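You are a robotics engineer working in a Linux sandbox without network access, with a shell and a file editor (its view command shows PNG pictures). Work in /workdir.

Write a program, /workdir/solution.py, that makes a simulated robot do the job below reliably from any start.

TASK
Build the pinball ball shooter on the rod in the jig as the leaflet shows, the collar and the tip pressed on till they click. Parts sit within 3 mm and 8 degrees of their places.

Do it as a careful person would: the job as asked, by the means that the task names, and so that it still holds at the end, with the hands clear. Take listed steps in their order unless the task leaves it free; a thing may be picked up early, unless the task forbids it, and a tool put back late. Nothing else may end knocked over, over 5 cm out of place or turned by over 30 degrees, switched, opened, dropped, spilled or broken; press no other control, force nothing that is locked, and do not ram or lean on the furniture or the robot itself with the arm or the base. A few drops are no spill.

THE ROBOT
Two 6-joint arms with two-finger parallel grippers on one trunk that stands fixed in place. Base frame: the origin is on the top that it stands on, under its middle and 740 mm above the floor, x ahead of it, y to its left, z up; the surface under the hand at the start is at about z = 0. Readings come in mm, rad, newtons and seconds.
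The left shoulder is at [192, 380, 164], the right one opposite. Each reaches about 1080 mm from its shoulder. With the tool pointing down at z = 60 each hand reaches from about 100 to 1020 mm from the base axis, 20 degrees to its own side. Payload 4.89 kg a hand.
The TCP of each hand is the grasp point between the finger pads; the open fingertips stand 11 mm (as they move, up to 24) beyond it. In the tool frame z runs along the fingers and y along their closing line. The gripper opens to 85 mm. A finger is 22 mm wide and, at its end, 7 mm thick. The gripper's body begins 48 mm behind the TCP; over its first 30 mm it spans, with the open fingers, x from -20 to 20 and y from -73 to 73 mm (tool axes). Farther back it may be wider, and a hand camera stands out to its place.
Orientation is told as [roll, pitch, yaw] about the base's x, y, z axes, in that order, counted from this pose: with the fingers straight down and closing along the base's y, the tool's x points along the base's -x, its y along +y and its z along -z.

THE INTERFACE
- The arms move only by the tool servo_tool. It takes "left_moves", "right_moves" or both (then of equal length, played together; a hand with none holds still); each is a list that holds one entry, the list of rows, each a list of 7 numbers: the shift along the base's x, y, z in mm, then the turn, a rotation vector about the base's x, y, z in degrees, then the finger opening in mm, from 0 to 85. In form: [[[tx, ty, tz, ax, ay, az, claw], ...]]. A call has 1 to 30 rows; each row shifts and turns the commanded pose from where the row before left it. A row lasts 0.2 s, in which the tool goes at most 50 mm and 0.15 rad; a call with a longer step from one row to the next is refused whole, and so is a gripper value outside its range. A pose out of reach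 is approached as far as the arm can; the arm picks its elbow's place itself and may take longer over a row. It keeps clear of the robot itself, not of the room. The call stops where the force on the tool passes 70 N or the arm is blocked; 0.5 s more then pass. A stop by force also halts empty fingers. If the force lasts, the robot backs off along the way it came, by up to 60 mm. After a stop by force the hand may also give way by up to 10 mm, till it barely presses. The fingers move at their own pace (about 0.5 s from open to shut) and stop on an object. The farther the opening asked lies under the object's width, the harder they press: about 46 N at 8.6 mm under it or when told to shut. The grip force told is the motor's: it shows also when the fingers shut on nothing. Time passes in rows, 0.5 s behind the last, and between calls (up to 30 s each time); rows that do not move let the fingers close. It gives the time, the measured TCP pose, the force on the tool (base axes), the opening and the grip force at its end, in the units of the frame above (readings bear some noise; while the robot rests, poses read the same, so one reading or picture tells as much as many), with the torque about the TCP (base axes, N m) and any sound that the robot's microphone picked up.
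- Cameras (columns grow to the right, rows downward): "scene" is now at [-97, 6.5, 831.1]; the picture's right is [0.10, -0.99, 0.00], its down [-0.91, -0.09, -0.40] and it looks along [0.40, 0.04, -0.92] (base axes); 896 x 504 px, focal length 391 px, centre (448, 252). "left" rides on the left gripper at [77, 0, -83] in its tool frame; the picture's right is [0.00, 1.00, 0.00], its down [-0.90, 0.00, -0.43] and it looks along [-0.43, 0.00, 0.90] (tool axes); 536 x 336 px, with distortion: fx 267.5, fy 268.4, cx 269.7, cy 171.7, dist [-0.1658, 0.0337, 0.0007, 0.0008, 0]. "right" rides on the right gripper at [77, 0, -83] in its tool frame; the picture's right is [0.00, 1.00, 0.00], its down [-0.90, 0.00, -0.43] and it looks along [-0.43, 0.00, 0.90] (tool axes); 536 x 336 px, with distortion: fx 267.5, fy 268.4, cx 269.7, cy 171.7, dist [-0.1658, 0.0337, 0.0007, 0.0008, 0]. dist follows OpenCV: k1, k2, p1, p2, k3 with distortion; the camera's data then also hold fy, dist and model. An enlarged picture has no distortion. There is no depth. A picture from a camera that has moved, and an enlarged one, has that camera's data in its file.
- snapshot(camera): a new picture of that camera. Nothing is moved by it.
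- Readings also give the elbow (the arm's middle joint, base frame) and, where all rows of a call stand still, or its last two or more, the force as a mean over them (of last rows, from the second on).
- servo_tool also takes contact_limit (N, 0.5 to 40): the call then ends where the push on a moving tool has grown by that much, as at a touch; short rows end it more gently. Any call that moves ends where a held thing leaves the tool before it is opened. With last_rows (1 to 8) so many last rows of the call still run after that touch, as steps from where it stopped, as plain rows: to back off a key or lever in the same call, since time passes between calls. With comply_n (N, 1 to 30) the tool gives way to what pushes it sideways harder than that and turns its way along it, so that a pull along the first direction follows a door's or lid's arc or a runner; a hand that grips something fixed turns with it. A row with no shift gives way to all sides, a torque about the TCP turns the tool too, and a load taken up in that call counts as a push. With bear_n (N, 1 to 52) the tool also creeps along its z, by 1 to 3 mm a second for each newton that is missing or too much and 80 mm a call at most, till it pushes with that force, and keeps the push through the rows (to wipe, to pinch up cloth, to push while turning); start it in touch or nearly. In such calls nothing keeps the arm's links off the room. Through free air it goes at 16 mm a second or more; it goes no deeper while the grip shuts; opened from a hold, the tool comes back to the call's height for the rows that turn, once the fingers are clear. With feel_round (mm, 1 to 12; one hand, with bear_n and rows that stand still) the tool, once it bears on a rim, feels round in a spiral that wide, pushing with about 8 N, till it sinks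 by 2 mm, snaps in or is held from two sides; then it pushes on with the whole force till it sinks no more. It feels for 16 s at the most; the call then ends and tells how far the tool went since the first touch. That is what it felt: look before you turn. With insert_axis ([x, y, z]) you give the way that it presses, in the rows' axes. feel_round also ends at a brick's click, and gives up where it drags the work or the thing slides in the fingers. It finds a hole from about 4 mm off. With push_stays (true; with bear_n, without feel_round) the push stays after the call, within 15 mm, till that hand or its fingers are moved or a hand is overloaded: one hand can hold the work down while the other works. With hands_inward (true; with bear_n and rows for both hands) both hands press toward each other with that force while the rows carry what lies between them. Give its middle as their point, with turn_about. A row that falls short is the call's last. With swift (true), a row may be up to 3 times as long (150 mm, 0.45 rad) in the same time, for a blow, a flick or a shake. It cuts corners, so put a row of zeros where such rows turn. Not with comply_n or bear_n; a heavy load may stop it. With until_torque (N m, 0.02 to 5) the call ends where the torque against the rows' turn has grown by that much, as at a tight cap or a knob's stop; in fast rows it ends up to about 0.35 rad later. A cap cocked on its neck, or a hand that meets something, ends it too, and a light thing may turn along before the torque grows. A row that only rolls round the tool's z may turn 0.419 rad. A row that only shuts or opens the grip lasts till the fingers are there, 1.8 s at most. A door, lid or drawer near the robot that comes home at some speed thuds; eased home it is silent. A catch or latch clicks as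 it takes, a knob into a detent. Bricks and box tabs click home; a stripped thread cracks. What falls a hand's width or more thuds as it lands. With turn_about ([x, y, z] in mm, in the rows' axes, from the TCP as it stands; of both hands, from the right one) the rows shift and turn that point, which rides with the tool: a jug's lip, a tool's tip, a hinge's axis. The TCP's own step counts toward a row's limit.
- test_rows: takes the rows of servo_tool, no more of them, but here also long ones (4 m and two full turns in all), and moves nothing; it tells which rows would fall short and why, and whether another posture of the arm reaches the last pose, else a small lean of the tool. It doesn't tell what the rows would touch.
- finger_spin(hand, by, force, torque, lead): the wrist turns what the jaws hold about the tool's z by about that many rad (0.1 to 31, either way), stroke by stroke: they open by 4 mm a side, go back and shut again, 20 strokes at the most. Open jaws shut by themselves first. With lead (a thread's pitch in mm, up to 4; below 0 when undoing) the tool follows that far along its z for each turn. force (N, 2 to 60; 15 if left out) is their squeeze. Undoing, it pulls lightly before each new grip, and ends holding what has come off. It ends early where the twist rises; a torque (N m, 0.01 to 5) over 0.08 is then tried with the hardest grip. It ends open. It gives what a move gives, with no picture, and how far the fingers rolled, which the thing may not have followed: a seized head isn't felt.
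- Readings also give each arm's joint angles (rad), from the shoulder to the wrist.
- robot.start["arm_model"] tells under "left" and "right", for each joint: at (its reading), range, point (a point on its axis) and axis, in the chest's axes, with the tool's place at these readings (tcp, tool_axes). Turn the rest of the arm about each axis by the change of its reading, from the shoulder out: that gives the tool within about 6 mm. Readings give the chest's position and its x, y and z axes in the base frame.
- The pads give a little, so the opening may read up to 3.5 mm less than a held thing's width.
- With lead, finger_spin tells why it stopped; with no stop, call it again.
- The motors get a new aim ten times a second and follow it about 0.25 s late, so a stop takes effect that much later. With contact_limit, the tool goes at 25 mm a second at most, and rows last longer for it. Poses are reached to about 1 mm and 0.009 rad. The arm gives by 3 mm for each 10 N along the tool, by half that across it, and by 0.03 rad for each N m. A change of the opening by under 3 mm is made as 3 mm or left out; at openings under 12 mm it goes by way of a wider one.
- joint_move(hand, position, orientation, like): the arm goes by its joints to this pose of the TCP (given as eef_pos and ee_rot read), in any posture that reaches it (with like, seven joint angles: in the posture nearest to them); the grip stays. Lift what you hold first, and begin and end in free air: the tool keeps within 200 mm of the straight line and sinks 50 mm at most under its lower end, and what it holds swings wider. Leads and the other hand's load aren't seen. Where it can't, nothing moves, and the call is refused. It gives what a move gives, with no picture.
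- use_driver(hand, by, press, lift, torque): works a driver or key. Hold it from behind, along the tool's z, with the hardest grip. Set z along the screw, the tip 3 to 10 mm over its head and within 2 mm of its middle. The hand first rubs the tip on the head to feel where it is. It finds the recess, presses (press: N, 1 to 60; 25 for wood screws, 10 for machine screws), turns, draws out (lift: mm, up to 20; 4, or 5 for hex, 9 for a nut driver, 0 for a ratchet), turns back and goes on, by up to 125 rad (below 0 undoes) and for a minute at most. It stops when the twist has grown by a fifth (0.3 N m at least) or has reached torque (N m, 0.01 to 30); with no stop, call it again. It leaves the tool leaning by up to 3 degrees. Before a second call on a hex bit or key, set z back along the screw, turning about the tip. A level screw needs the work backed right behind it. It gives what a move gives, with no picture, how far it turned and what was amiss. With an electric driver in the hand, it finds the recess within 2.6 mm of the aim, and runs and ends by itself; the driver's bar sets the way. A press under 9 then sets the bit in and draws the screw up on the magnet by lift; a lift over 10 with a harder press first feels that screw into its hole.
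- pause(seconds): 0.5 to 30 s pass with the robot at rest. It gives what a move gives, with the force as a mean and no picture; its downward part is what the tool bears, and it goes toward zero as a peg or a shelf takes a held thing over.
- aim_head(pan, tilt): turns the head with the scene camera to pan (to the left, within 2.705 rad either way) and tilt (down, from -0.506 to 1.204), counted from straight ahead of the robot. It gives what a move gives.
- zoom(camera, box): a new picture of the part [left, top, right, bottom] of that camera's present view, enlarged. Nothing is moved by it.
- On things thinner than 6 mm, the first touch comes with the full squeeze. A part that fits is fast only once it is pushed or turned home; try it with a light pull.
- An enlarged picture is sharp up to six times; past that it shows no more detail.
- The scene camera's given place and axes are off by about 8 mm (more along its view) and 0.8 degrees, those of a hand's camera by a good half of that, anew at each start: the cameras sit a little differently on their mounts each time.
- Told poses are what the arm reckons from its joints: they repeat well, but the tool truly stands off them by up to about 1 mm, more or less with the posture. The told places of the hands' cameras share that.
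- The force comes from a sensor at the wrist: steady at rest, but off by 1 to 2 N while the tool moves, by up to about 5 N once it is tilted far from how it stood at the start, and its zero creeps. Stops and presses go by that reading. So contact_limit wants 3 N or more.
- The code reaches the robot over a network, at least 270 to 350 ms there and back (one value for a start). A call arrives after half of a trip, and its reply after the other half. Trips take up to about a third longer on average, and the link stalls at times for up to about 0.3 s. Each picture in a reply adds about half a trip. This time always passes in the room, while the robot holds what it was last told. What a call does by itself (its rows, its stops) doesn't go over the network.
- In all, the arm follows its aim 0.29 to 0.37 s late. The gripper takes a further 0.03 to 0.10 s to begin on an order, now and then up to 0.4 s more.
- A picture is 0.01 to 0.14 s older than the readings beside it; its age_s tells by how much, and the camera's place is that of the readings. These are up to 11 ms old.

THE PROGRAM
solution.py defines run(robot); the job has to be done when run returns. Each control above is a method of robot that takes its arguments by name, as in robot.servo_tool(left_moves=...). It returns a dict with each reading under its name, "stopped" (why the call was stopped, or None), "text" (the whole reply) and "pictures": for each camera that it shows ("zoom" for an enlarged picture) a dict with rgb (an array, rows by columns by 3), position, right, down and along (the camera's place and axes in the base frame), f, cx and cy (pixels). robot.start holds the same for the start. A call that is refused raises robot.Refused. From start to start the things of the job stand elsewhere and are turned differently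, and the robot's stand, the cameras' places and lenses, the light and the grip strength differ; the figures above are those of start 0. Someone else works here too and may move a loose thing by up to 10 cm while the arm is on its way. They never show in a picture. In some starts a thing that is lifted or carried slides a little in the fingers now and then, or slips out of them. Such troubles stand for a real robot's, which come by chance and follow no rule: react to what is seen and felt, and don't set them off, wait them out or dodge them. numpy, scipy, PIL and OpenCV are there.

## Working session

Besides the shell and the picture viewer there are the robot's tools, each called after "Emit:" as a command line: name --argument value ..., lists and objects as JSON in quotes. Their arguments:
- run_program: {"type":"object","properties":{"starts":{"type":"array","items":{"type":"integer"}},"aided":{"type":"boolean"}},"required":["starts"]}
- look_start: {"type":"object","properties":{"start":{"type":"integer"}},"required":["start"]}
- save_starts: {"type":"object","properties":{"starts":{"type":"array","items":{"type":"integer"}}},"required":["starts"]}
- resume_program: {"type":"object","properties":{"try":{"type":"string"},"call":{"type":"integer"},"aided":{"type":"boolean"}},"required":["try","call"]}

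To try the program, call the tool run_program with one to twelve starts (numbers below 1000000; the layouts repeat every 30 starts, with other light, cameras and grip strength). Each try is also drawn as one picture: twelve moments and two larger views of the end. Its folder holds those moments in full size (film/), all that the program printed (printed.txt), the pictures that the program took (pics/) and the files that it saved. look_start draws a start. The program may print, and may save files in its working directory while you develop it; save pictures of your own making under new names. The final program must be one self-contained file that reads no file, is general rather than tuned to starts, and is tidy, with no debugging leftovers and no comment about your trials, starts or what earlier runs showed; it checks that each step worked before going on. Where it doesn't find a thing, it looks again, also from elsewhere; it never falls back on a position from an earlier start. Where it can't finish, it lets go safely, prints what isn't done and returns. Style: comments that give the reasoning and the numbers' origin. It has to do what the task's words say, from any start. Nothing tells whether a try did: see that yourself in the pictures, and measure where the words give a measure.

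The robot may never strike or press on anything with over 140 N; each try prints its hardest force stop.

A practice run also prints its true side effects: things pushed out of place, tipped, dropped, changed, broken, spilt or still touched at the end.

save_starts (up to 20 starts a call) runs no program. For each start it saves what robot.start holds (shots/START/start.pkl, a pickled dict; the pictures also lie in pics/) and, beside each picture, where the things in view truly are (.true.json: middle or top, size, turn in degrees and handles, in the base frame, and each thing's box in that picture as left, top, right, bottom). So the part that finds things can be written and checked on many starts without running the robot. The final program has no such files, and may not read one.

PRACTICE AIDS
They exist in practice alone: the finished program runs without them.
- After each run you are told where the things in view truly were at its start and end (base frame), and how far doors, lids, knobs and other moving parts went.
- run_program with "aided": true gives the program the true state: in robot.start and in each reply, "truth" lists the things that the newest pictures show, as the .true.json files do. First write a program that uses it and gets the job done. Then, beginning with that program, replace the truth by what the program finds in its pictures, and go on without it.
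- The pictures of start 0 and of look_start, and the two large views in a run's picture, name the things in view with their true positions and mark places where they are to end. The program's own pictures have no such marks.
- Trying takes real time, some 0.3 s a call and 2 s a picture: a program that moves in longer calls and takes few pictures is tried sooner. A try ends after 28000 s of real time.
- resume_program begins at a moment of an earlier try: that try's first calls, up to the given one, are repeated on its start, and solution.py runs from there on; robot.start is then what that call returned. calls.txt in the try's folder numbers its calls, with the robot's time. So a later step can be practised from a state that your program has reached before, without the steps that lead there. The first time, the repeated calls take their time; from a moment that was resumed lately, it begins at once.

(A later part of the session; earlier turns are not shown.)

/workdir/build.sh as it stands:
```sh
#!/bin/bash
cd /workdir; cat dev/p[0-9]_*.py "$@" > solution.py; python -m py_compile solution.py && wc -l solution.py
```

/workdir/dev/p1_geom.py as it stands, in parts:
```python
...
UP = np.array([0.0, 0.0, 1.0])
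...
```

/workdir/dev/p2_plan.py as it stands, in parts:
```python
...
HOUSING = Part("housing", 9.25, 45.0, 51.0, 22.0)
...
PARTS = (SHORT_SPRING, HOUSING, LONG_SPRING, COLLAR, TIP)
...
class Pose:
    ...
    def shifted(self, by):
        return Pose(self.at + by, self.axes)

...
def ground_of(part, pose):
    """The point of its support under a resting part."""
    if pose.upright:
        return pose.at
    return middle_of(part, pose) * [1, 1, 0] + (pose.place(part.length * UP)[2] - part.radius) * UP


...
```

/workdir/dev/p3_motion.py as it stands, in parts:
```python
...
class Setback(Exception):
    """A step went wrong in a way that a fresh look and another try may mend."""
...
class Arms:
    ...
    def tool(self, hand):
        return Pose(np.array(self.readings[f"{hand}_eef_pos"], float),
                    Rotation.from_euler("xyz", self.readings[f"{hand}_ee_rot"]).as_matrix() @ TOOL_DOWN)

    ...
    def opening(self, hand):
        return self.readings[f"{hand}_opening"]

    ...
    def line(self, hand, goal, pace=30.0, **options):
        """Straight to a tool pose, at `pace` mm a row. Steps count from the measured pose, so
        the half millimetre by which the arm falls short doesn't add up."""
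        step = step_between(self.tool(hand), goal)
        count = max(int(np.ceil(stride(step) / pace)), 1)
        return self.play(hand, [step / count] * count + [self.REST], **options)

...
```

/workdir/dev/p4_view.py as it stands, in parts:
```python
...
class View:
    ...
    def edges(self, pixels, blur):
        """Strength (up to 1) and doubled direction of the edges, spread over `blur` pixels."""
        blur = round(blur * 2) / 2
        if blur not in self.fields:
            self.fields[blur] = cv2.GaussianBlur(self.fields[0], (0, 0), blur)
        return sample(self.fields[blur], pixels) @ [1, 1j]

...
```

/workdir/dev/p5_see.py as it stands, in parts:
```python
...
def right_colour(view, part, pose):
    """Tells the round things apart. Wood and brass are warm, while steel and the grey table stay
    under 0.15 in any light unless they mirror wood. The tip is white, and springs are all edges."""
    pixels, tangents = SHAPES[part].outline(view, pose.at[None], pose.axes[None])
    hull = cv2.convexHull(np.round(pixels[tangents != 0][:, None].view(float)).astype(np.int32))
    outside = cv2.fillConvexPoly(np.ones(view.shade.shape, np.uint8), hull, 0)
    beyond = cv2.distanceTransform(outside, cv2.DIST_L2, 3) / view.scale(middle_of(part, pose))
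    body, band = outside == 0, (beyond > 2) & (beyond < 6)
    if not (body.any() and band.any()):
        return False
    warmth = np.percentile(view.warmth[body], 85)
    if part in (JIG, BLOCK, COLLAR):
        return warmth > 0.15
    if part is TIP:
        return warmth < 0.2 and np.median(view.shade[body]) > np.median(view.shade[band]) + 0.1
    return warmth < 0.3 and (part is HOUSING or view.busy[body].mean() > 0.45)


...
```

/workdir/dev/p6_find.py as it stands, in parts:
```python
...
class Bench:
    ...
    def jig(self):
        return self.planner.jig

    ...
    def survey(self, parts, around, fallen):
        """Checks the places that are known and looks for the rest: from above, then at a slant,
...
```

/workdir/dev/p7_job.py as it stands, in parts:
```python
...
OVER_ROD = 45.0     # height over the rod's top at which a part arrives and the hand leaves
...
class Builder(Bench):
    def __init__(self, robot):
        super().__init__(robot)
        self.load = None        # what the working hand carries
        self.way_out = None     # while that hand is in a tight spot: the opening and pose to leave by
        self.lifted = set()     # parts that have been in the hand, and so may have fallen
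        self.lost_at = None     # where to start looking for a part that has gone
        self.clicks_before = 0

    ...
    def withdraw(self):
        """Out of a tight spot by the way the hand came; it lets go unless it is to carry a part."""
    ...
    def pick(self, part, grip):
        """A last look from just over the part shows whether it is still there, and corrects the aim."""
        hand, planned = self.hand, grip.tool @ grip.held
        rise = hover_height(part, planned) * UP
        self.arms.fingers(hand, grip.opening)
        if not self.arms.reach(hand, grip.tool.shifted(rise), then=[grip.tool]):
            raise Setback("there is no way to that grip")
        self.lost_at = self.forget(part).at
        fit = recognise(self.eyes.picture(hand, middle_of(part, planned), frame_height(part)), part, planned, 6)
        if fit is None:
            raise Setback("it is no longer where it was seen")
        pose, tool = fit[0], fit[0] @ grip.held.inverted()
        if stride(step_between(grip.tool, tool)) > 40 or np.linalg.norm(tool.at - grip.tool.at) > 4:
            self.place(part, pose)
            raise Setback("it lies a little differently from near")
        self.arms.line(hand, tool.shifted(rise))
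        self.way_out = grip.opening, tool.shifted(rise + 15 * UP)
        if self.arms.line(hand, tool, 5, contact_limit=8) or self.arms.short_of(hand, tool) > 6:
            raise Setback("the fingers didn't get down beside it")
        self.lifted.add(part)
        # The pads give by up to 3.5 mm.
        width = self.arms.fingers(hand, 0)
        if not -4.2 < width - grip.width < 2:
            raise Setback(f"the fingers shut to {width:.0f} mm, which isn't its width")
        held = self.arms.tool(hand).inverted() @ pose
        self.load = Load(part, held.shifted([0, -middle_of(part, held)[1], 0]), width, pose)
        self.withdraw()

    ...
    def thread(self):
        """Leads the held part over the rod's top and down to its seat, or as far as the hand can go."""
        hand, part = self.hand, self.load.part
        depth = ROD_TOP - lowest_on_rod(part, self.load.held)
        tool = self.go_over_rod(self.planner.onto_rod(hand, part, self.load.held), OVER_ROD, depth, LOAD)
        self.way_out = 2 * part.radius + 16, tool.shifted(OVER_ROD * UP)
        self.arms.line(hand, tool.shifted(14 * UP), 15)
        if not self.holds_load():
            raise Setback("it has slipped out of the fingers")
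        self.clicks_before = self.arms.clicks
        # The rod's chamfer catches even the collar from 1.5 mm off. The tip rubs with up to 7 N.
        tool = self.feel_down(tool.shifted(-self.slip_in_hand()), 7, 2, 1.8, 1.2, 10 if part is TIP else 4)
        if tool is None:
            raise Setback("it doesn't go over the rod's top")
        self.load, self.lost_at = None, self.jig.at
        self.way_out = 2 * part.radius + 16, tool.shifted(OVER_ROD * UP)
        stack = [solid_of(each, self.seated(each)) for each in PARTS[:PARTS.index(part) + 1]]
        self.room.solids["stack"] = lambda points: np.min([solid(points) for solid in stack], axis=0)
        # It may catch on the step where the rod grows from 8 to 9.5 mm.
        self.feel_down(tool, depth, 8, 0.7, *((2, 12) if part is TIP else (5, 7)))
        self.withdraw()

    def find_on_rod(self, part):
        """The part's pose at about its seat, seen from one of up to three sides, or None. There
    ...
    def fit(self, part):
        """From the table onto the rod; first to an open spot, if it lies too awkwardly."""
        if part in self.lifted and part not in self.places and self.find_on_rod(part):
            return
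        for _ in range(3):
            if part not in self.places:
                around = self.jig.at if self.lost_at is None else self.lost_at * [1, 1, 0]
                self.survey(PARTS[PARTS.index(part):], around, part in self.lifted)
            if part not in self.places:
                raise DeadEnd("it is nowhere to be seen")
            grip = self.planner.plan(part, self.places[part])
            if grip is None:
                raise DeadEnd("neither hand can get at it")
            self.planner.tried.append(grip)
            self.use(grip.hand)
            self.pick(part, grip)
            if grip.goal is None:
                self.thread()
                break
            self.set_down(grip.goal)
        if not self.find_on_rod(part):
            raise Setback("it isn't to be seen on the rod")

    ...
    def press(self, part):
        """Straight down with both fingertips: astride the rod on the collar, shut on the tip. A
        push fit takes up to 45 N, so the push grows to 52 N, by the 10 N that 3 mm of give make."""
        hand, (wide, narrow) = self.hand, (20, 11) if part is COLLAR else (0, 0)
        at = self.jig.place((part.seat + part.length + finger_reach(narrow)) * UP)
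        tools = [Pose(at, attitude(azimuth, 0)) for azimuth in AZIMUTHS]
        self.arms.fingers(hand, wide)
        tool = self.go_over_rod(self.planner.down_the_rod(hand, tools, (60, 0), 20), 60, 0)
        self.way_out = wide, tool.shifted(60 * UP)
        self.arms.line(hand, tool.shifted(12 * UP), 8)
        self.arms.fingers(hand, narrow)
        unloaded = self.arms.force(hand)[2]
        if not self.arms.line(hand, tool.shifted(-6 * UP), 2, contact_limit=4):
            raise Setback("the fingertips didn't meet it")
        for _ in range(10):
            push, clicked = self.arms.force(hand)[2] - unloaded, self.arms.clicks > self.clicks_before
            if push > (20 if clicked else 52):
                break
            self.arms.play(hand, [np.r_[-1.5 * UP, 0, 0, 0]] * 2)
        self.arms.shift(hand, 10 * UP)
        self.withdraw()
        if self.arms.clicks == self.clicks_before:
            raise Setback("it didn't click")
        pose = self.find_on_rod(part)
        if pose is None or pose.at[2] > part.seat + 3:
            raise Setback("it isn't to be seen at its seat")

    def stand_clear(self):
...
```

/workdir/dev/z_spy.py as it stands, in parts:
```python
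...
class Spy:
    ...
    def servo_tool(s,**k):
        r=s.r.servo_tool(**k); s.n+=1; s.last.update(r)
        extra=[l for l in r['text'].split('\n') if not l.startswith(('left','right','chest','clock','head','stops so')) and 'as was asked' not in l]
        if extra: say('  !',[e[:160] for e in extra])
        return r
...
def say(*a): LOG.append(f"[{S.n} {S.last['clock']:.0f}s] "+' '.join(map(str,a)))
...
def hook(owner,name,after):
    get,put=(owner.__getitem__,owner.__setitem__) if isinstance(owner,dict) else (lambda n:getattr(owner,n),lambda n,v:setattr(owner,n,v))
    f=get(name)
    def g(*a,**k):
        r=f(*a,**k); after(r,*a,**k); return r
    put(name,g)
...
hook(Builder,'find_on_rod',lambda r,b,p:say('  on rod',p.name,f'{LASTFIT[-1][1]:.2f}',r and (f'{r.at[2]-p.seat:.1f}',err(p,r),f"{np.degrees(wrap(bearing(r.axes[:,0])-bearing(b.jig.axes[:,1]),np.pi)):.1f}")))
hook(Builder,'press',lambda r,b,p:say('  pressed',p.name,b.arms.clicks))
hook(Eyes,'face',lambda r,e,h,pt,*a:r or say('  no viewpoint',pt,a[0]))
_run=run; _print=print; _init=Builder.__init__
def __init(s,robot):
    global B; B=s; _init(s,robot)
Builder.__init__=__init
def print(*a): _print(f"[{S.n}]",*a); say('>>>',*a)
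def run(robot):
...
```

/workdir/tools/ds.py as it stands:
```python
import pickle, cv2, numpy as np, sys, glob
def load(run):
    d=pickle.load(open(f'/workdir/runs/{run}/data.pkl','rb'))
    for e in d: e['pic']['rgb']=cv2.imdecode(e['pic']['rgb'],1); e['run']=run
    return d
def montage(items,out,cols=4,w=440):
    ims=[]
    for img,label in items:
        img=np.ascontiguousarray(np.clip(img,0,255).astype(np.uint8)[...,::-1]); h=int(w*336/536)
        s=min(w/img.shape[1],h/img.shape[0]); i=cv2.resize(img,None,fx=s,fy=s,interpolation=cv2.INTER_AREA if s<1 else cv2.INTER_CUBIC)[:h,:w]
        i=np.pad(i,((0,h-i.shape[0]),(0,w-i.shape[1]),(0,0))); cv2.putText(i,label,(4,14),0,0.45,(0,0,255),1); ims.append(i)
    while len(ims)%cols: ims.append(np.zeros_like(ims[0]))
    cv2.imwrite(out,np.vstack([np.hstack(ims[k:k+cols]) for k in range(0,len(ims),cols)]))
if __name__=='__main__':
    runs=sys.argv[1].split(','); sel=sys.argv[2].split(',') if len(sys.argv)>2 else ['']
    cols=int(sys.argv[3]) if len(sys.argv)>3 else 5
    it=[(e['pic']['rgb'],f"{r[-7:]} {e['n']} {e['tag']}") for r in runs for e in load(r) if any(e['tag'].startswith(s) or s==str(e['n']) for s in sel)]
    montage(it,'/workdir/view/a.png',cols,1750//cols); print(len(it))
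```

```bash
cd /workdir; cut -c1-200 runs/013_start14/log.txt; echo; cut -c1-200 runs/013_start15/log.txt
```

```text
[8 11s] jig [228.2  67.1   0. ] 0.88
[20 40s] adjust 9 jig [232.4  73.5] [232.0, 74.0, 101.0] mount [-2.1  2.2  6.8] miss [0.2 0.1 0.3 0.1 0.2 0.2 0.2 0.1 0.1]
[23 44s] leaflet 0.85 [145.1 -10.1   1. ]
[27 47s]   lead block 0.90 err [ 2.  -1.6 -5. ] dyaw 0 
[28 47s]   lead block 0.52 err [-19.   24.8  -5. ] dyaw 0 
[29 47s]   lead block NO 0.49 err [ 31.5 -37.9  -5. ] dyaw 1
[32 54s]   confirm block 0.88 err [ 0.7 -0.2 -5. ] dyaw 0 
[36 58s]   lead housing NO 0.29 err [ 26.1 388.4  -0.5] dyaw 79
[37 58s]   lead collar 0.94 err [ 1.6 -1.3  0. ] 
[38 58s]   lead tip NO 0.27 err [126.6  89.5  28. ] dyaw 122 both 0.41 0.27
[39 58s]   lead long spring 0.86 err [ 185.6 -159.6   17.5] 
[40 58s]   lead long spring 0.37 err [186.7  57.8 -10.5] BADCOLOUR
[41 58s]   lead short spring 0.84 err [  -0.9 -240.2   27.5] 
[42 58s]   lead short spring 0.62 err [ 1.4 -1.1 -0.5] 
[43 58s]   lead short spring NO 0.38 err [ -88.4 -160.3    9.5]
[46 69s]   confirm collar 0.84 err [ 1. -1.  0.] 
[49 72s]   confirm short spring 0.61 err [ 1.8 -0.3 -0.5] 
[53 76s]   lead housing 0.75 err [ 0.9 -1.3 -0.5] dyaw -0 
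[54 76s]   lead tip 0.71 err [ 0.8 -1.6  0. ] dyaw 1  both 0.53 0.71
[55 76s]   lead tip NO 0.29 err [  52.5 -154.9    0. ] dyaw 116 both 0.49 0.29
[56 76s]   lead tip NO 0.26 err [  49.  -144.6    0. ] dyaw 113 both 0.35 0.26
[57 76s]   lead long spring NO 0.25 err [ 126.  -404.   -10.5]
[58 76s]   lead long spring NO 0.32 err [  62.9 -254.9  -10.5]
[59 76s]   lead long spring NO 0.23 err [  62.8 -263.6  -10.5]
[62 85s]   confirm housing 0.74 err [-0.4 -0.5 -0.5] dyaw 1 
[65 89s]   confirm tip 0.79 err [ 0.9 -0.   0. ] dyaw 1  both 0.79 0.62
[69 94s]   lead long spring 0.46 err [ 0.4 -0.7 -0.5] 
[70 94s]   lead long spring NO 0.24 err [  52.9 -233.   -10.5]
[71 94s]   lead long spring NO 0.28 err [-33.2 122.7 -10.5]
[74 100s]   confirm long spring 0.60 err [ 1.3 -0.4 -0.5] 
[74 100s] surveyed ['block', 'collar', 'short spring', 'housing', 'tip', 'long spring'] tiles 4
[74 100s] PLAN short spring [233.8 311.7   0. ] upright ('right', 32, 18.0, 34.0, np.float64(0.6), None)
[78 106s]   pick short spring 0.70 err [ 0.6 -0.6 -0.5] 
[82 114s]   picked 17.3 17.3
[86 121s]   slip [ 0.4 -0.5  0. ] 0.67 err [ 0.7 -1.2  0.3]
[88 128s]   feel 7 [0. 0.] at [ 0.5  0.2 -7.4] F [ 3.9 -0.8  0.4]
[90 135s]   feel 129 [0. 0.] at [   0.1   -0.  -130.3] F [ 3.2 -1.7 -0.4]
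[96 145s]   on rod short spring 0.57 ('-2.6', 'err [ 0.4 -0.5 -3.1]', '-0.0')
[96 145s] PLAN housing [ 173.6 -173.5    0. ] upright ('right', 40, 18.5, 34.5, np.float64(0.2), None)
[100 152s]   pick housing 0.72 err [-0.  -0.3 -0.5] dyaw 0 
[104 161s]   picked 18.2 18.2
[108 167s]   slip [ 0.1 -0.  -0. ] 0.54 err [ 0.4 -0.5 -0.1] dyaw 0
[110 174s]   feel 7 [0. 0.] at [-0.1  0.4 -7.4] F [ 4.9 -1.6 -0.9]
[112 182s]   feel 145 [0. 0.] at [   0.2   -0.1 -144.9] F [ 4.4 -1.3 -0.8]
[118 191s]   on rod housing 0.45 ('-1.4', 'err [ 0.2  0.2 -1.9] dyaw 1', '-0.0')
[121 194s]   on rod housing 0.45 ('-1.4', 'err [ 0.2  0.2 -1.9] dyaw 1', '-0.0')
[121 194s] PLAN long spring [ 48.3 231.6  10. ] upright ('right', 40, 14.0, 30.0, np.float64(0.2), None)
[125 202s]   pick long spring 0.95 err [-0.1  0.1 -0.5] BADCOLOUR
[129 211s]   picked 14.4 14.4
[133 217s]   slip [-0.1  0.1  0. ] 0.82 err [-0.3  0.3 -0.5]
[135 224s]   feel 7 [0. 0.] at [ 0.2  0.3 -7.1] F [ 4.  -1.3  0.5]
[137 230s]   feel 100 [0. 0.] at [ -0.2  -0.1 -99.8] F [ 4.2 -1.4  3.9]
[143 240s]   on rod long spring 0.29 ('-2.2', 'err [-0.1 -0.1 -2.7]', '-0.0')
[143 240s] PLAN collar [196. 226.   0.] upright ('right', 40, 18.0, 34.0, np.float64(0.2), None)
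[147 247s]   pick collar 0.94 err [ 0.9 -0.3 -0. ] 
[151 255s]   picked 17.6 17.6
[155 262s]   slip [-0.5  0.1 -0. ] 0.83 err [ 0.5 -0.4  0.3]
[157 269s]   feel 7 [0. 0.] at [-0.5 -0.3 -7.5] F [ 4.2 -1.6  1.2]
[159 272s]   feel 32 [0. 0.] at [ -0.1   0.9 -30.7] F [ 4.2 -2.2  3.5]
[165 280s]   on rod collar 0.51 ('1.8', 'err [ 0.3 -0.8  0.8]', '-0.0')
[175 300s]   ! ['heard: snap']
[182 309s]   on rod collar 0.57 ('1.4', 'err [ 0.7 -1.1  1.4]', '-0.0')
[182 309s]   pressed collar 1
[185 312s]   on rod housing 0.59 ('1.3', 'err [ 0.8 -0.3  0.8] dyaw 1', '-0.0')
[185 312s] PLAN tip [109.9  -5.    8. ] lying ('right', 12, 22.0, 38.0, np.float64(1.4), array([147.6, -96.7,   8. ]))
[189 319s]   pick tip 0.85 err [0.9 0.2 0. ] dyaw 1  both 0.85 0.63
[192 326s] >>> To fit the tip: the fingers shut to 0 mm, which isn't its width; trying again.
[204 347s]   on rod tip 0.13 None
[207 350s]   confirm block 0.95 err [ 0.5  0.4 -5. ] dyaw 0 
[211 354s]   lead tip 0.77 err [-0.6 -0.2  0. ] dyaw 90  both 0.69 0.77
[214 359s]   confirm tip 0.80 err [-0.8  0.7  0. ] dyaw 90  both 0.80 0.48
[214 359s] surveyed ['block', 'tip'] tiles 5
[214 359s] PLAN tip [136.   55.6   8. ] lying ('right', 0, 16.0, 32.0, np.float64(0.7), None)
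[218 367s]   pick tip 0.82 err [-0.5 -0.2 -0. ] dyaw 90  both 0.82 0.38
[222 375s]   picked 14.1 13.4
[227 387s]   slip [-0.8  0.3 -0. ] 0.50 err [-0.4  0.3  0. ] tilt 1
[229 394s]   feel 7 [0. 0.] at [-0.2  0.4 -6.4] F [ 7.7 -0.2  9. ]
[231 398s]   feel 16 [0. 0.] at [  0.5   0.5 -11.8] F [ 8.2 -1.3 -0.2]
[237 405s]   on rod tip 0.61 ('2.8', 'err [ 0.3 -0.7 -0.7] tilt 1', '-0.0')
[245 421s]   ! ['heard: snap']
[253 432s]   on rod tip 0.61 ('2.2', 'err [-0.2 -1.3  1.7]', '-0.0')
[253 432s]   pressed tip 2
[255 436s] >>> The shooter is built.
[255 436s] real 668 cpu 17

[8 12s] jig [159.7 138.5   0. ] 0.88
[20 42s] adjust 9 jig [166.4 138.3] [166.0, 138.0, 101.0] mount [2.2 2.6 3.4] miss [0.1 0.2 0.1 0.1 0.2 0.2 0.2 0.2 0.1]
[23 46s] leaflet 0.77 [139.7  -2.4   1. ]
[27 48s]   lead block 0.90 err [-1.   0.8 -5. ] dyaw 0 
[28 48s]   lead block 0.53 err [22.1 22.6 -5. ] dyaw 0 
[29 48s]   lead block 0.54 err [-27.8 -24.1  -5. ] dyaw 0 
[32 54s]   confirm block 0.91 err [-0.1  0.3 -5. ] dyaw 0 
[36 58s]   lead housing NO 0.29 err [135.6  62.7  -0.5] dyaw -14
[37 58s]   lead housing NO 0.28 err [168.5 -11.4  27.5] dyaw 61
[38 58s]   lead collar 0.93 err [-0.   1.6  0. ] 
[39 58s]   lead tip 0.76 err [0.3 0.6 0. ] dyaw 1  both 0.65 0.76
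[40 58s]   lead tip NO 0.42 err [129.5 132.2  10. ] dyaw -111 both 0.48 0.42
[41 58s]   lead long spring 0.86 err [-101.7 -257.9   17.5] 
[42 58s]   lead long spring 0.48 err [-132.3 -183.9  -10.5] BADCOLOUR
[43 58s]   lead long spring NO 0.30 err [-190.6 -225.9  -10.5]
[44 58s]   lead short spring 0.79 err [-202.  -227.8   27.5] 
[45 58s]   lead short spring 0.62 err [-234.  -150.8   -0.5] BADCOLOUR
[46 58s]   lead short spring NO 0.39 err [-299.3 -192.4   -0.5]
[49 69s]   confirm collar 0.92 err [-0.6  1.3  0. ] 
[52 73s]   confirm tip 0.65 err [-1.  0.  0.] dyaw 2  both 0.65 0.58
[56 79s]   lead housing 0.84 err [ 0.1  1.2 -0.5] dyaw 0 
[57 79s]   lead long spring 0.44 err [-272.7 -244.8  -10.5] 
[58 79s]   lead long spring NO 0.26 err [-213.9 -228.2  -10.5]
[59 79s]   lead short spring 0.52 err [-369.8 -218.    -0.5] 
[60 79s]   lead short spring NO 0.24 err [-307.9 -354.6   -0.5]
[61 79s]   lead short spring NO 0.33 err [-351.6   11.5   -0.5]
[64 86s]   confirm housing 0.67 err [-0.7  0.7 -0.5] dyaw 0 
[68 90s]   lead short spring NO 0.19 err [-304.3 -401.2   -0.5]
[72 95s]   lead long spring 0.40 err [ 0.8  0.  -0.5] 
[73 95s]   lead long spring NO 0.33 err [ 81.6 -32.1 -10.5]
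[74 95s]   lead short spring 0.43 err [-88.7  39.8   9.5] 
[75 95s]   lead short spring 0.46 err [-0.6  1.3 -0.5] 
[76 95s]   lead short spring NO 0.30 err [-99.9  28.6   9.5]
[79 103s]   confirm long spring 0.50 err [ 0.6  0.3 -0.5] 
[82 105s]   confirm short spring NO 0.10 err [-88.7  39.8   9.5]
[85 112s]   confirm short spring NO 0.16 err [-88.7  39.8   9.5]
[88 116s]   confirm short spring 0.59 err [ 0.6  0.4 -0.5] 
[88 116s] surveyed ['block', 'collar', 'tip', 'housing', 'long spring', 'short spring'] tiles 5
[88 116s] PLAN short spring [366.6 367.4   0. ] upright ('right', 32, 18.0, 34.0, np.float64(0.8), None)
[92 126s]   pick short spring 0.74 err [ 1.2  0.6 -0.5] 
[96 134s]   picked 17.6 17.6
[100 141s]   slip [ 0.3  0.1 -0. ] 0.63 err [ 1.1  0.2 -0.2] tilt 1
[102 148s]   feel 7 [0. 0.] at [ 0.   0.7 -7.2] F [ 0.7 -0.7  1. ]
[104 155s]   feel 130 [0. 0.] at [   0.3   -0.7 -129.7] F [ 1.4 -0.5  0.8]
[110 166s]   on rod short spring 0.44 ('0.9', 'err [0.4 0.4 0.4]', '-0.0')
[110 166s] PLAN housing [ -3.7 151.7   0. ] upright ('right', 40, 18.5, 34.5, np.float64(0.3), None)
[114 174s]   pick housing 0.64 err [-0.4  0.2 -0.5] dyaw 1 
[118 183s]   picked 18.5 18.5
[122 190s]   slip [ 0.2  0.2 -0. ] 0.69 err [-0.4  0.1 -0.5] dyaw 1
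[124 196s]   feel 7 [0. 0.] at [ 0.8  0.  -7.8] F [-0.9  0.  -1.4]
[126 205s]   feel 145 [0. 0.] at [  -0.9    0.1 -144.9] F [-0.3  0.4 -2.4]
[132 216s]   on rod housing 0.52 ('-0.3', 'err [ 0.1 -0.2 -0.8] dyaw 1', '0.2')
[135 218s]   on rod housing 0.52 ('-0.2', 'err [ 0.1 -0.1 -0.7] dyaw 1', '-0.0')
[135 218s] PLAN long spring [267.6 397.3  10. ] upright ('right', 32, 14.0, 30.0, np.float64(0.5), None)
[139 227s]   pick long spring 0.78 err [ 0.9 -0.2 -0.5] 
[143 236s]   picked 14.0 14.0
[147 241s]   slip [-0.6 -0.1 -0. ] 0.69 err [-0.3  0.3 -0.8]
[149 248s]   feel 7 [0. 0.] at [ 0.4  0.4 -5.4] F [ 0.   0.4 -0.2]
[151 254s]   feel 100 [0. 0.] at [  -0.7    0.1 -100.1] F [-0.9  0.6  1.3]
[157 262s]   on rod long spring 0.40 ('-0.3', 'err [ 0.6 -0.6 -0.8]', '-0.0')
[157 262s] PLAN collar [128.4 219.3   0. ] upright ('right', 40, 18.0, 34.0, np.float64(0.1), None)
[161 268s]   pick collar 0.97 err [-0.   0.4  0. ] 
[165 276s]   picked 17.9 17.9
[169 282s]   slip [0.1 0.2 0. ] 0.63 err [-0.5 -0.1  3. ] tilt 2
[171 289s]   feel 7 [0. 0.] at [ 0.5 -0.4 -7.2] F [ 0.  -0.1 -0.9]
[173 292s]   feel 32 [0. 0.] at [  0.2  -0.5 -27.6] F [-0.7  0.1  1.1]
[179 300s]   on rod collar 0.65 ('1.3', 'err [ 0.6 -0.7  0.3]', '-0.0')
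[188 317s]   ! ['heard: snap']
[196 327s]   on rod collar 0.53 ('0.6', 'err [0.3 0.4 0.6]', '-0.0')
[196 327s]   pressed collar 1
[199 329s]   on rod housing 0.49 ('0.8', 'err [0.3 0.3 0.3] dyaw 0', '-0.4')
[199 329s] PLAN tip [ 68.4 180.2   8. ] lying ('right', 0, 16.0, 32.0, np.float64(1.5), None)
[203 337s]   pick tip 0.76 err [-0.3 -0.2  0. ] dyaw 1  both 0.76 0.38
[207 345s]   picked 14.3 14.3
[212 356s]   slip [-0.4 -0.8  0. ] 0.39 err [ 0.1 -1.2  0.1]
[214 362s]   feel 7 [0. 0.] at [-0.2 -0.4 -6.1] F [ 2.3  0.  10.2]
[216 366s]   feel 16 [0. 0.] at [  0.1  -0.  -10.7] F [1.9 0.  2.5]
[223 381s]   on rod tip 0.44 ('4.4', 'err [ 0.5 -0.2 -0.1]', '-0.0')
[231 396s]   ! ['heard: snap']
[239 406s]   on rod tip 0.59 ('1.3', 'err [0.7 0.  0.8]', '-0.0')
[239 406s]   pressed tip 2
[241 413s] >>> The shooter is built.
[241 413s] real 641 cpu 16
```

View /workdir/runs/013_start14/film.png

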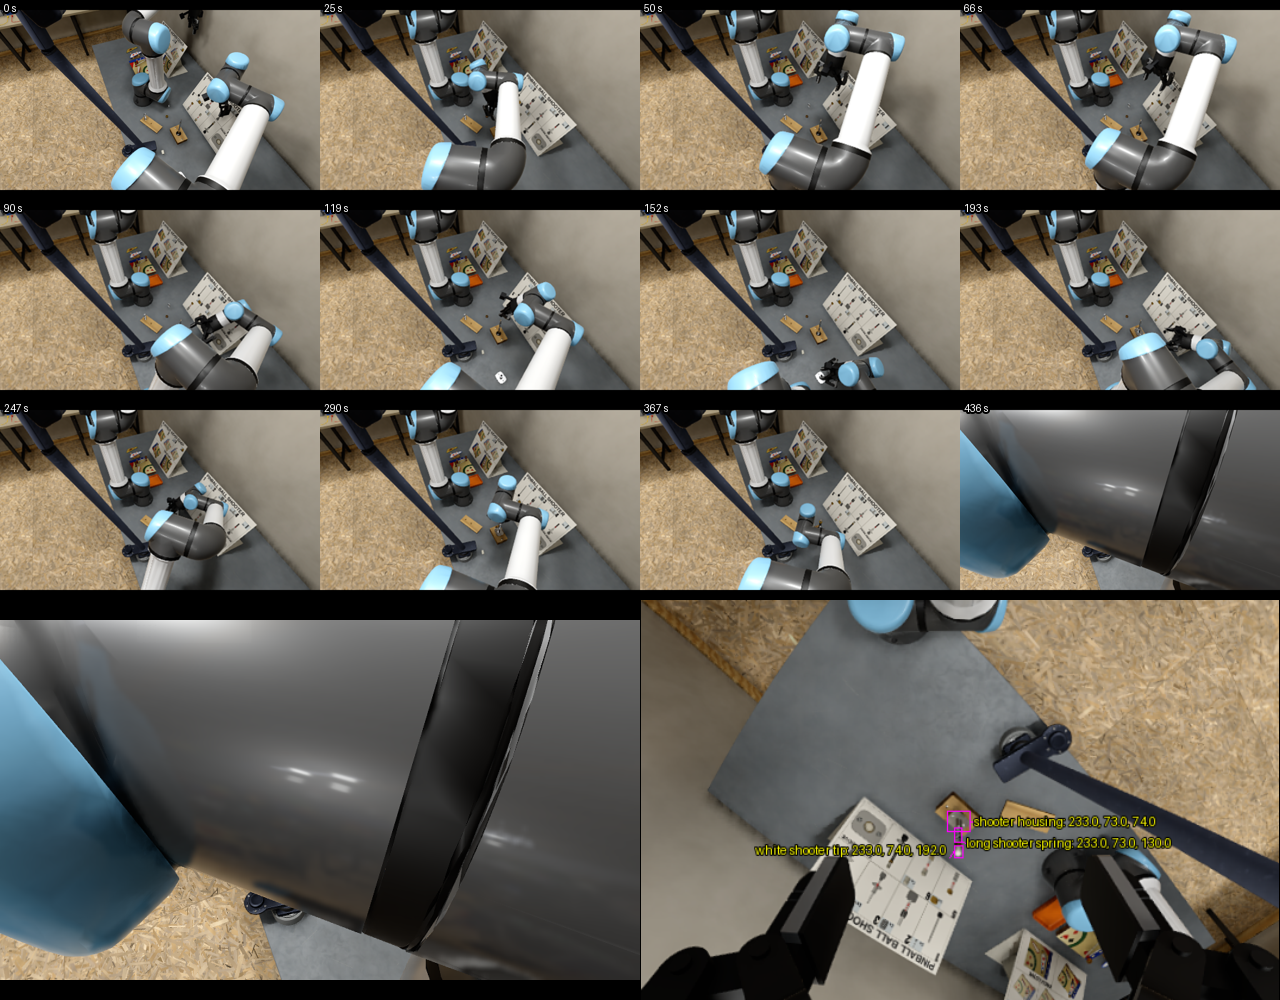

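```bash
cd /workdir; sed -n 186,194p runs/013_start14/calls.txt | cut -c1-260; cat > solution.py <<'EOF'
def run(robot):
    def tip(r): return [(t['centre'],t['yaw'],t['tilt']) for t in r.get('truth',[]) if 'tip' in t['name']]
    r=robot.snapshot(camera='right'); print(r['right_eef_pos'],r['right_opening'],tip(r))
    for o in (30,24,20,0):
        robot.servo_tool(right_moves=[[[0,0,0,0,0,0,o]]]); r=robot.snapshot(camera='right'); print(r['right_opening'],tip(r))
EOF
```

```text
186 314.3 s servo_tool
187 314.9 s test_rows
188 319.4 s servo_tool
189 319.7 s zoom
190 321.5 s servo_tool
191 324.5 s servo_tool
192 326.1 s servo_tool
193 327.5 s servo_tool
194 329.4 s servo_tool
```

Emit:
resume_program --try "013_start14" --call 191 --aided true

```text
start 14: the program crashed; ended at 325 s after 1 calls; force stops 0; side effects: none; picture: runs/014_start14/film.png
truly, at the start (base frame, mm): short barrel spring middle [232.0, 312.0, 10.0], turned -48.0 degrees; shooter housing middle [174.0, -173.0, 23.0], turned 112.0 degrees; long shooter spring middle [47.0, 232.0, 44.0], turned -52.0 degrees; brass shooter collar middle [195.0, 227.0, 5.0], turned -57.0 degrees; white shooter tip middle [109.0, -16.0, 8.0], turned -91.0 degrees; ball shooter leaflet middle [470.0, 116.0, 133.0], turned -78.0 degrees; shooter rod middle [232.0, 74.0, 101.0], turned -78.0 degrees; playfield leaflet middle [345.0, 812.0, 133.0], turned -78.0 degrees
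truly, at the end (base frame, mm): shooter housing middle [232.0, 73.0, 74.0], turned 101.0 degrees; spring peg block middle [77.0, 193.0, 10.0], turned -52.0 degrees; ball shooter leaflet middle [470.0, 116.0, 133.0], turned -78.0 degrees
Traceback (most recent call last):
  File "solution.py", line 3, in run
    r=robot.snapshot(camera='right'); print(r['right_eef_pos'],r['right_opening'],tip(r))
                                            ~^^^^^^^^^^^^^^^^^
KeyError: 'right_eef_pos'
```

```bash
cd /workdir; cat > solution.py <<'EOF'
def run(robot):
    def tip(r): return [(t['centre'],t['yaw'],t['tilt']) for t in r.get('truth',[]) if 'tip' in t['name']]
    r=robot.snapshot(camera='right'); print(robot.start['right_eef_pos'],robot.start['right_opening'],tip(r))
    for o in (30,24,20,0):
        m=robot.servo_tool(right_moves=[[[0,0,0,0,0,0,o]]]); r=robot.snapshot(camera='right'); print(m['right_opening'],tip(r))
EOF
```

```text
(no output)
```

Emit:
resume_program --try "013_start14" --call 191 --aided true

```text
start 14: the program ran to its end; ended at 333 s after 9 calls; force stops 0; side effects: none; picture: runs/015_start14/film.png
truly, at the start (base frame, mm): short barrel spring middle [232.0, 312.0, 10.0], turned -48.0 degrees; shooter housing middle [174.0, -173.0, 23.0], turned 112.0 degrees; long shooter spring middle [47.0, 232.0, 44.0], turned -52.0 degrees; brass shooter collar middle [195.0, 227.0, 5.0], turned -57.0 degrees; white shooter tip middle [109.0, -16.0, 8.0], turned -91.0 degrees; ball shooter leaflet middle [470.0, 116.0, 133.0], turned -78.0 degrees; shooter rod middle [232.0, 74.0, 101.0], turned -78.0 degrees; playfield leaflet middle [345.0, 812.0, 133.0], turned -78.0 degrees
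truly, at the end (base frame, mm): shooter housing middle [232.0, 73.0, 74.0], turned 101.0 degrees; long shooter spring middle [233.0, 73.0, 130.0], turned -68.0 degrees; brass shooter collar middle [232.0, 74.0, 169.0], turned -64.0 degrees; shooter rod middle [232.0, 74.0, 101.0], turned -78.0 degrees; spring peg block middle [77.0, 193.0, 10.0], turned -52.0 degrees; ball shooter leaflet middle [470.0, 116.0, 133.0], turned -78.0 degrees
[114.7, -15.2, 28.0] 38.1 []
30.1 []
24.0 []
19.8 []
0.0 []
```

```bash
cd /workdir; ls runs/015_start14/pics; python - <<'EOF'
import sys; sys.path[:0]=['tools']
from ds import *
import glob
d=load('013_start14'); it=[(e['pic']['rgb'],f"{e['n']} {e['tag']}") for e in d if 186<e['n']<220]
it+=[(cv2.imread(f)[...,::-1],f[-16:]) for f in sorted(glob.glob('runs/015_start14/pics/*right.png'))[:2]]
montage(it,'view/a.png',4,440)
EOF
```

```text
229_right.json
229_right.png
231_right.json
231_right.png
233_right.json
233_right.png
235_right.json
235_right.png
237_right.json
237_right.png
```

View /workdir/view/a.png

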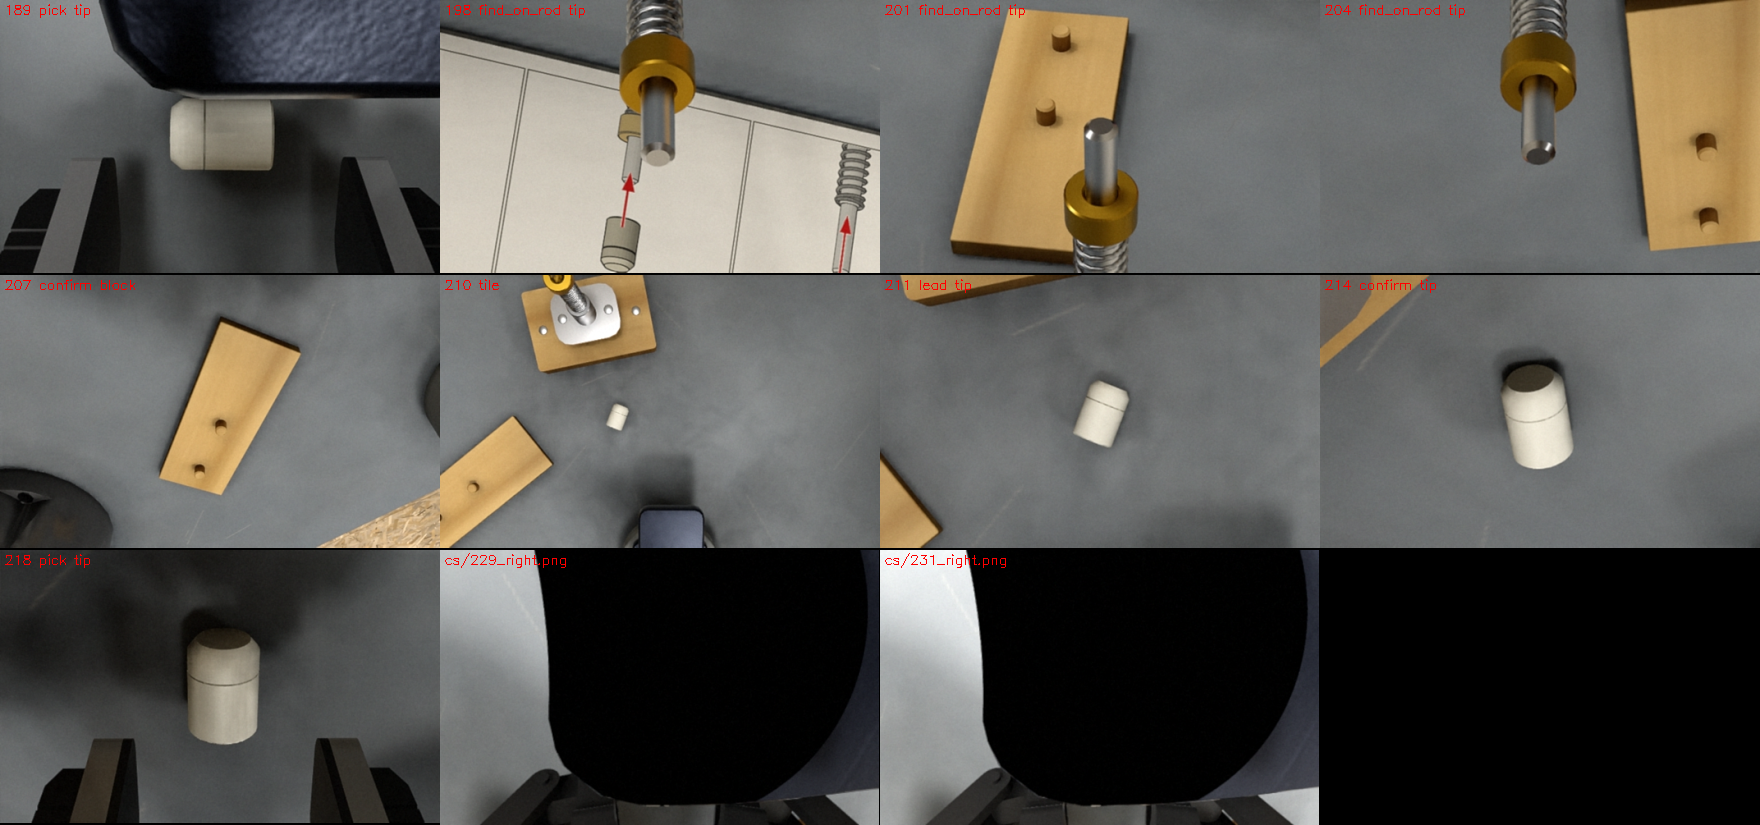

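```bash
cd /workdir; cat > solution.py <<'EOF'
def run(robot):
    def tip(r): return [(t['centre'],t['yaw'],t['tilt']) for t in r.get('truth',[]) if 'tip' in t['name']]
    m=robot.servo_tool(right_moves=[[[0,0,20,0,0,0,38]]*8]); r=robot.snapshot(camera='right'); print(m['right_eef_pos'],tip(r))
EOF
```

```text
(no output)
```

Emit:
resume_program --try "013_start14" --call 191 --aided true

```text
start 14: the program ran to its end; ended at 328 s after 2 calls; force stops 0; side effects: none; picture: runs/016_start14/film.png
truly, at the start (base frame, mm): short barrel spring middle [232.0, 312.0, 10.0], turned -48.0 degrees; shooter housing middle [174.0, -173.0, 23.0], turned 112.0 degrees; long shooter spring middle [47.0, 232.0, 44.0], turned -52.0 degrees; brass shooter collar middle [195.0, 227.0, 5.0], turned -57.0 degrees; white shooter tip middle [109.0, -16.0, 8.0], turned -91.0 degrees; ball shooter leaflet middle [470.0, 116.0, 133.0], turned -78.0 degrees; shooter rod middle [232.0, 74.0, 101.0], turned -78.0 degrees; playfield leaflet middle [345.0, 812.0, 133.0], turned -78.0 degrees
truly, at the end (base frame, mm): shooter housing middle [232.0, 73.0, 74.0], turned 101.0 degrees; long shooter spring middle [233.0, 73.0, 130.0], turned -68.0 degrees; brass shooter collar middle [232.0, 74.0, 169.0], turned -64.0 degrees; white shooter tip middle [147.0, 51.0, 8.0], turned -111.0 degrees; shooter rod middle [232.0, 74.0, 101.0], turned -78.0 degrees; spring peg block middle [77.0, 193.0, 10.0], turned -52.0 degrees; ball shooter leaflet middle [470.0, 116.0, 133.0], turned -78.0 degrees
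[114.5, -15.7, 188.0] [([147.0, 51.0, 8.0], -111.0, 90)]
```

```bash
cd /workdir; python - <<'EOF'
p='dev/p7_job.py'; s=open(p).read()
def rep(a,b):
    global s
    assert s.count(a)==1,a
    s=s.replace(a,b)
rep('''        self.lifted = set()     # parts that have been in the hand, and so may have fallen
''','''        self.offered = set()    # parts that have been brought over the rod, and so may be on it
''')
rep('''        self.lifted.add(part)
''','')
rep('''        self.way_out = 2 * part.radius + 16, tool.shifted(OVER_ROD * UP)
        self.arms.line(hand, tool.shifted(14 * UP), 15)
''','''        self.way_out = 2 * part.radius + 16, tool.shifted(OVER_ROD * UP)
        self.offered.add(part)
        self.arms.line(hand, tool.shifted(14 * UP), 15)
''')
rep('''        if part in self.lifted and part not in self.places''','''        if part in self.offered and part not in self.places''')
rep('''                around = self.jig.at if self.lost_at is None else self.lost_at * [1, 1, 0]
                self.survey(PARTS[PARTS.index(part):], around, part in self.lifted)
''','''                lost = self.lost_at is not None
                self.survey(PARTS[PARTS.index(part):], self.lost_at * [1, 1, 0] if lost else self.jig.at, lost)
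''')
rep('''        self.arms.shift(hand, 10 * UP)
        self.withdraw()
        if self.arms.clicks == self.clicks_before:
            raise Setback("it didn't click")
        pose = self.find_on_rod(part)
        if pose is None or pose.at[2] > part.seat + 3:
            raise Setback("it isn't to be seen at its seat")
''','''        proud = self.arms.tool(hand).at[2] - at[2]
        self.arms.shift(hand, 10 * UP)
        self.withdraw()
        if self.arms.clicks == self.clicks_before:
            raise Setback("it didn't click")
        if abs(proud) > 3:
            raise Setback(f"it clicked, but is felt {proud:.0f} mm off its seat")
''')
open(p,'w').write(s)
p='dev/p5_see.py'; s=open(p).read()
rep('''    return warmth < 0.3 and (part is HOUSING or view.busy[body].mean() > 0.45)''','''    on_wood = ground_of(part, pose)[2] > 5
    return (warmth < 0.3 or on_wood) and (part is HOUSING or view.busy[body].mean() > 0.45)''')
rep('''    """Tells the round things apart. Wood and brass are warm, while steel and the grey table stay
    under 0.15 in any light unless they mirror wood. The tip is white, and springs are all edges."""''','''    """Tells the round things apart. Wood and brass are warm; the grey table isn't, nor is steel
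    unless it mirrors wood. The tip is white, and springs are all edges."""''')
open(p,'w').write(s)
p='dev/z_spy.py'; s=open(p).read()
rep("hook(Builder,'press',lambda r,b,p:say('  pressed',p.name,b.arms.clicks))","""hook(Builder,'press',lambda r,b,p:say('  pressed',p.name,b.arms.clicks))
_shift=Arms.shift
def shift(s,hand,by,*a,**k):
    f=sys._getframe(1)
    if f.f_code.co_name=='press': say('  proud',round(f.f_locals['proud'],1),'push',round(f.f_locals['push']),'op',s.opening(hand))
    return _shift(s,hand,by,*a,**k)
Arms.shift=shift""")
open(p,'w').write(s)
EOF
./build.sh dev/z_spy.py
```

```text
1702 solution.py
```

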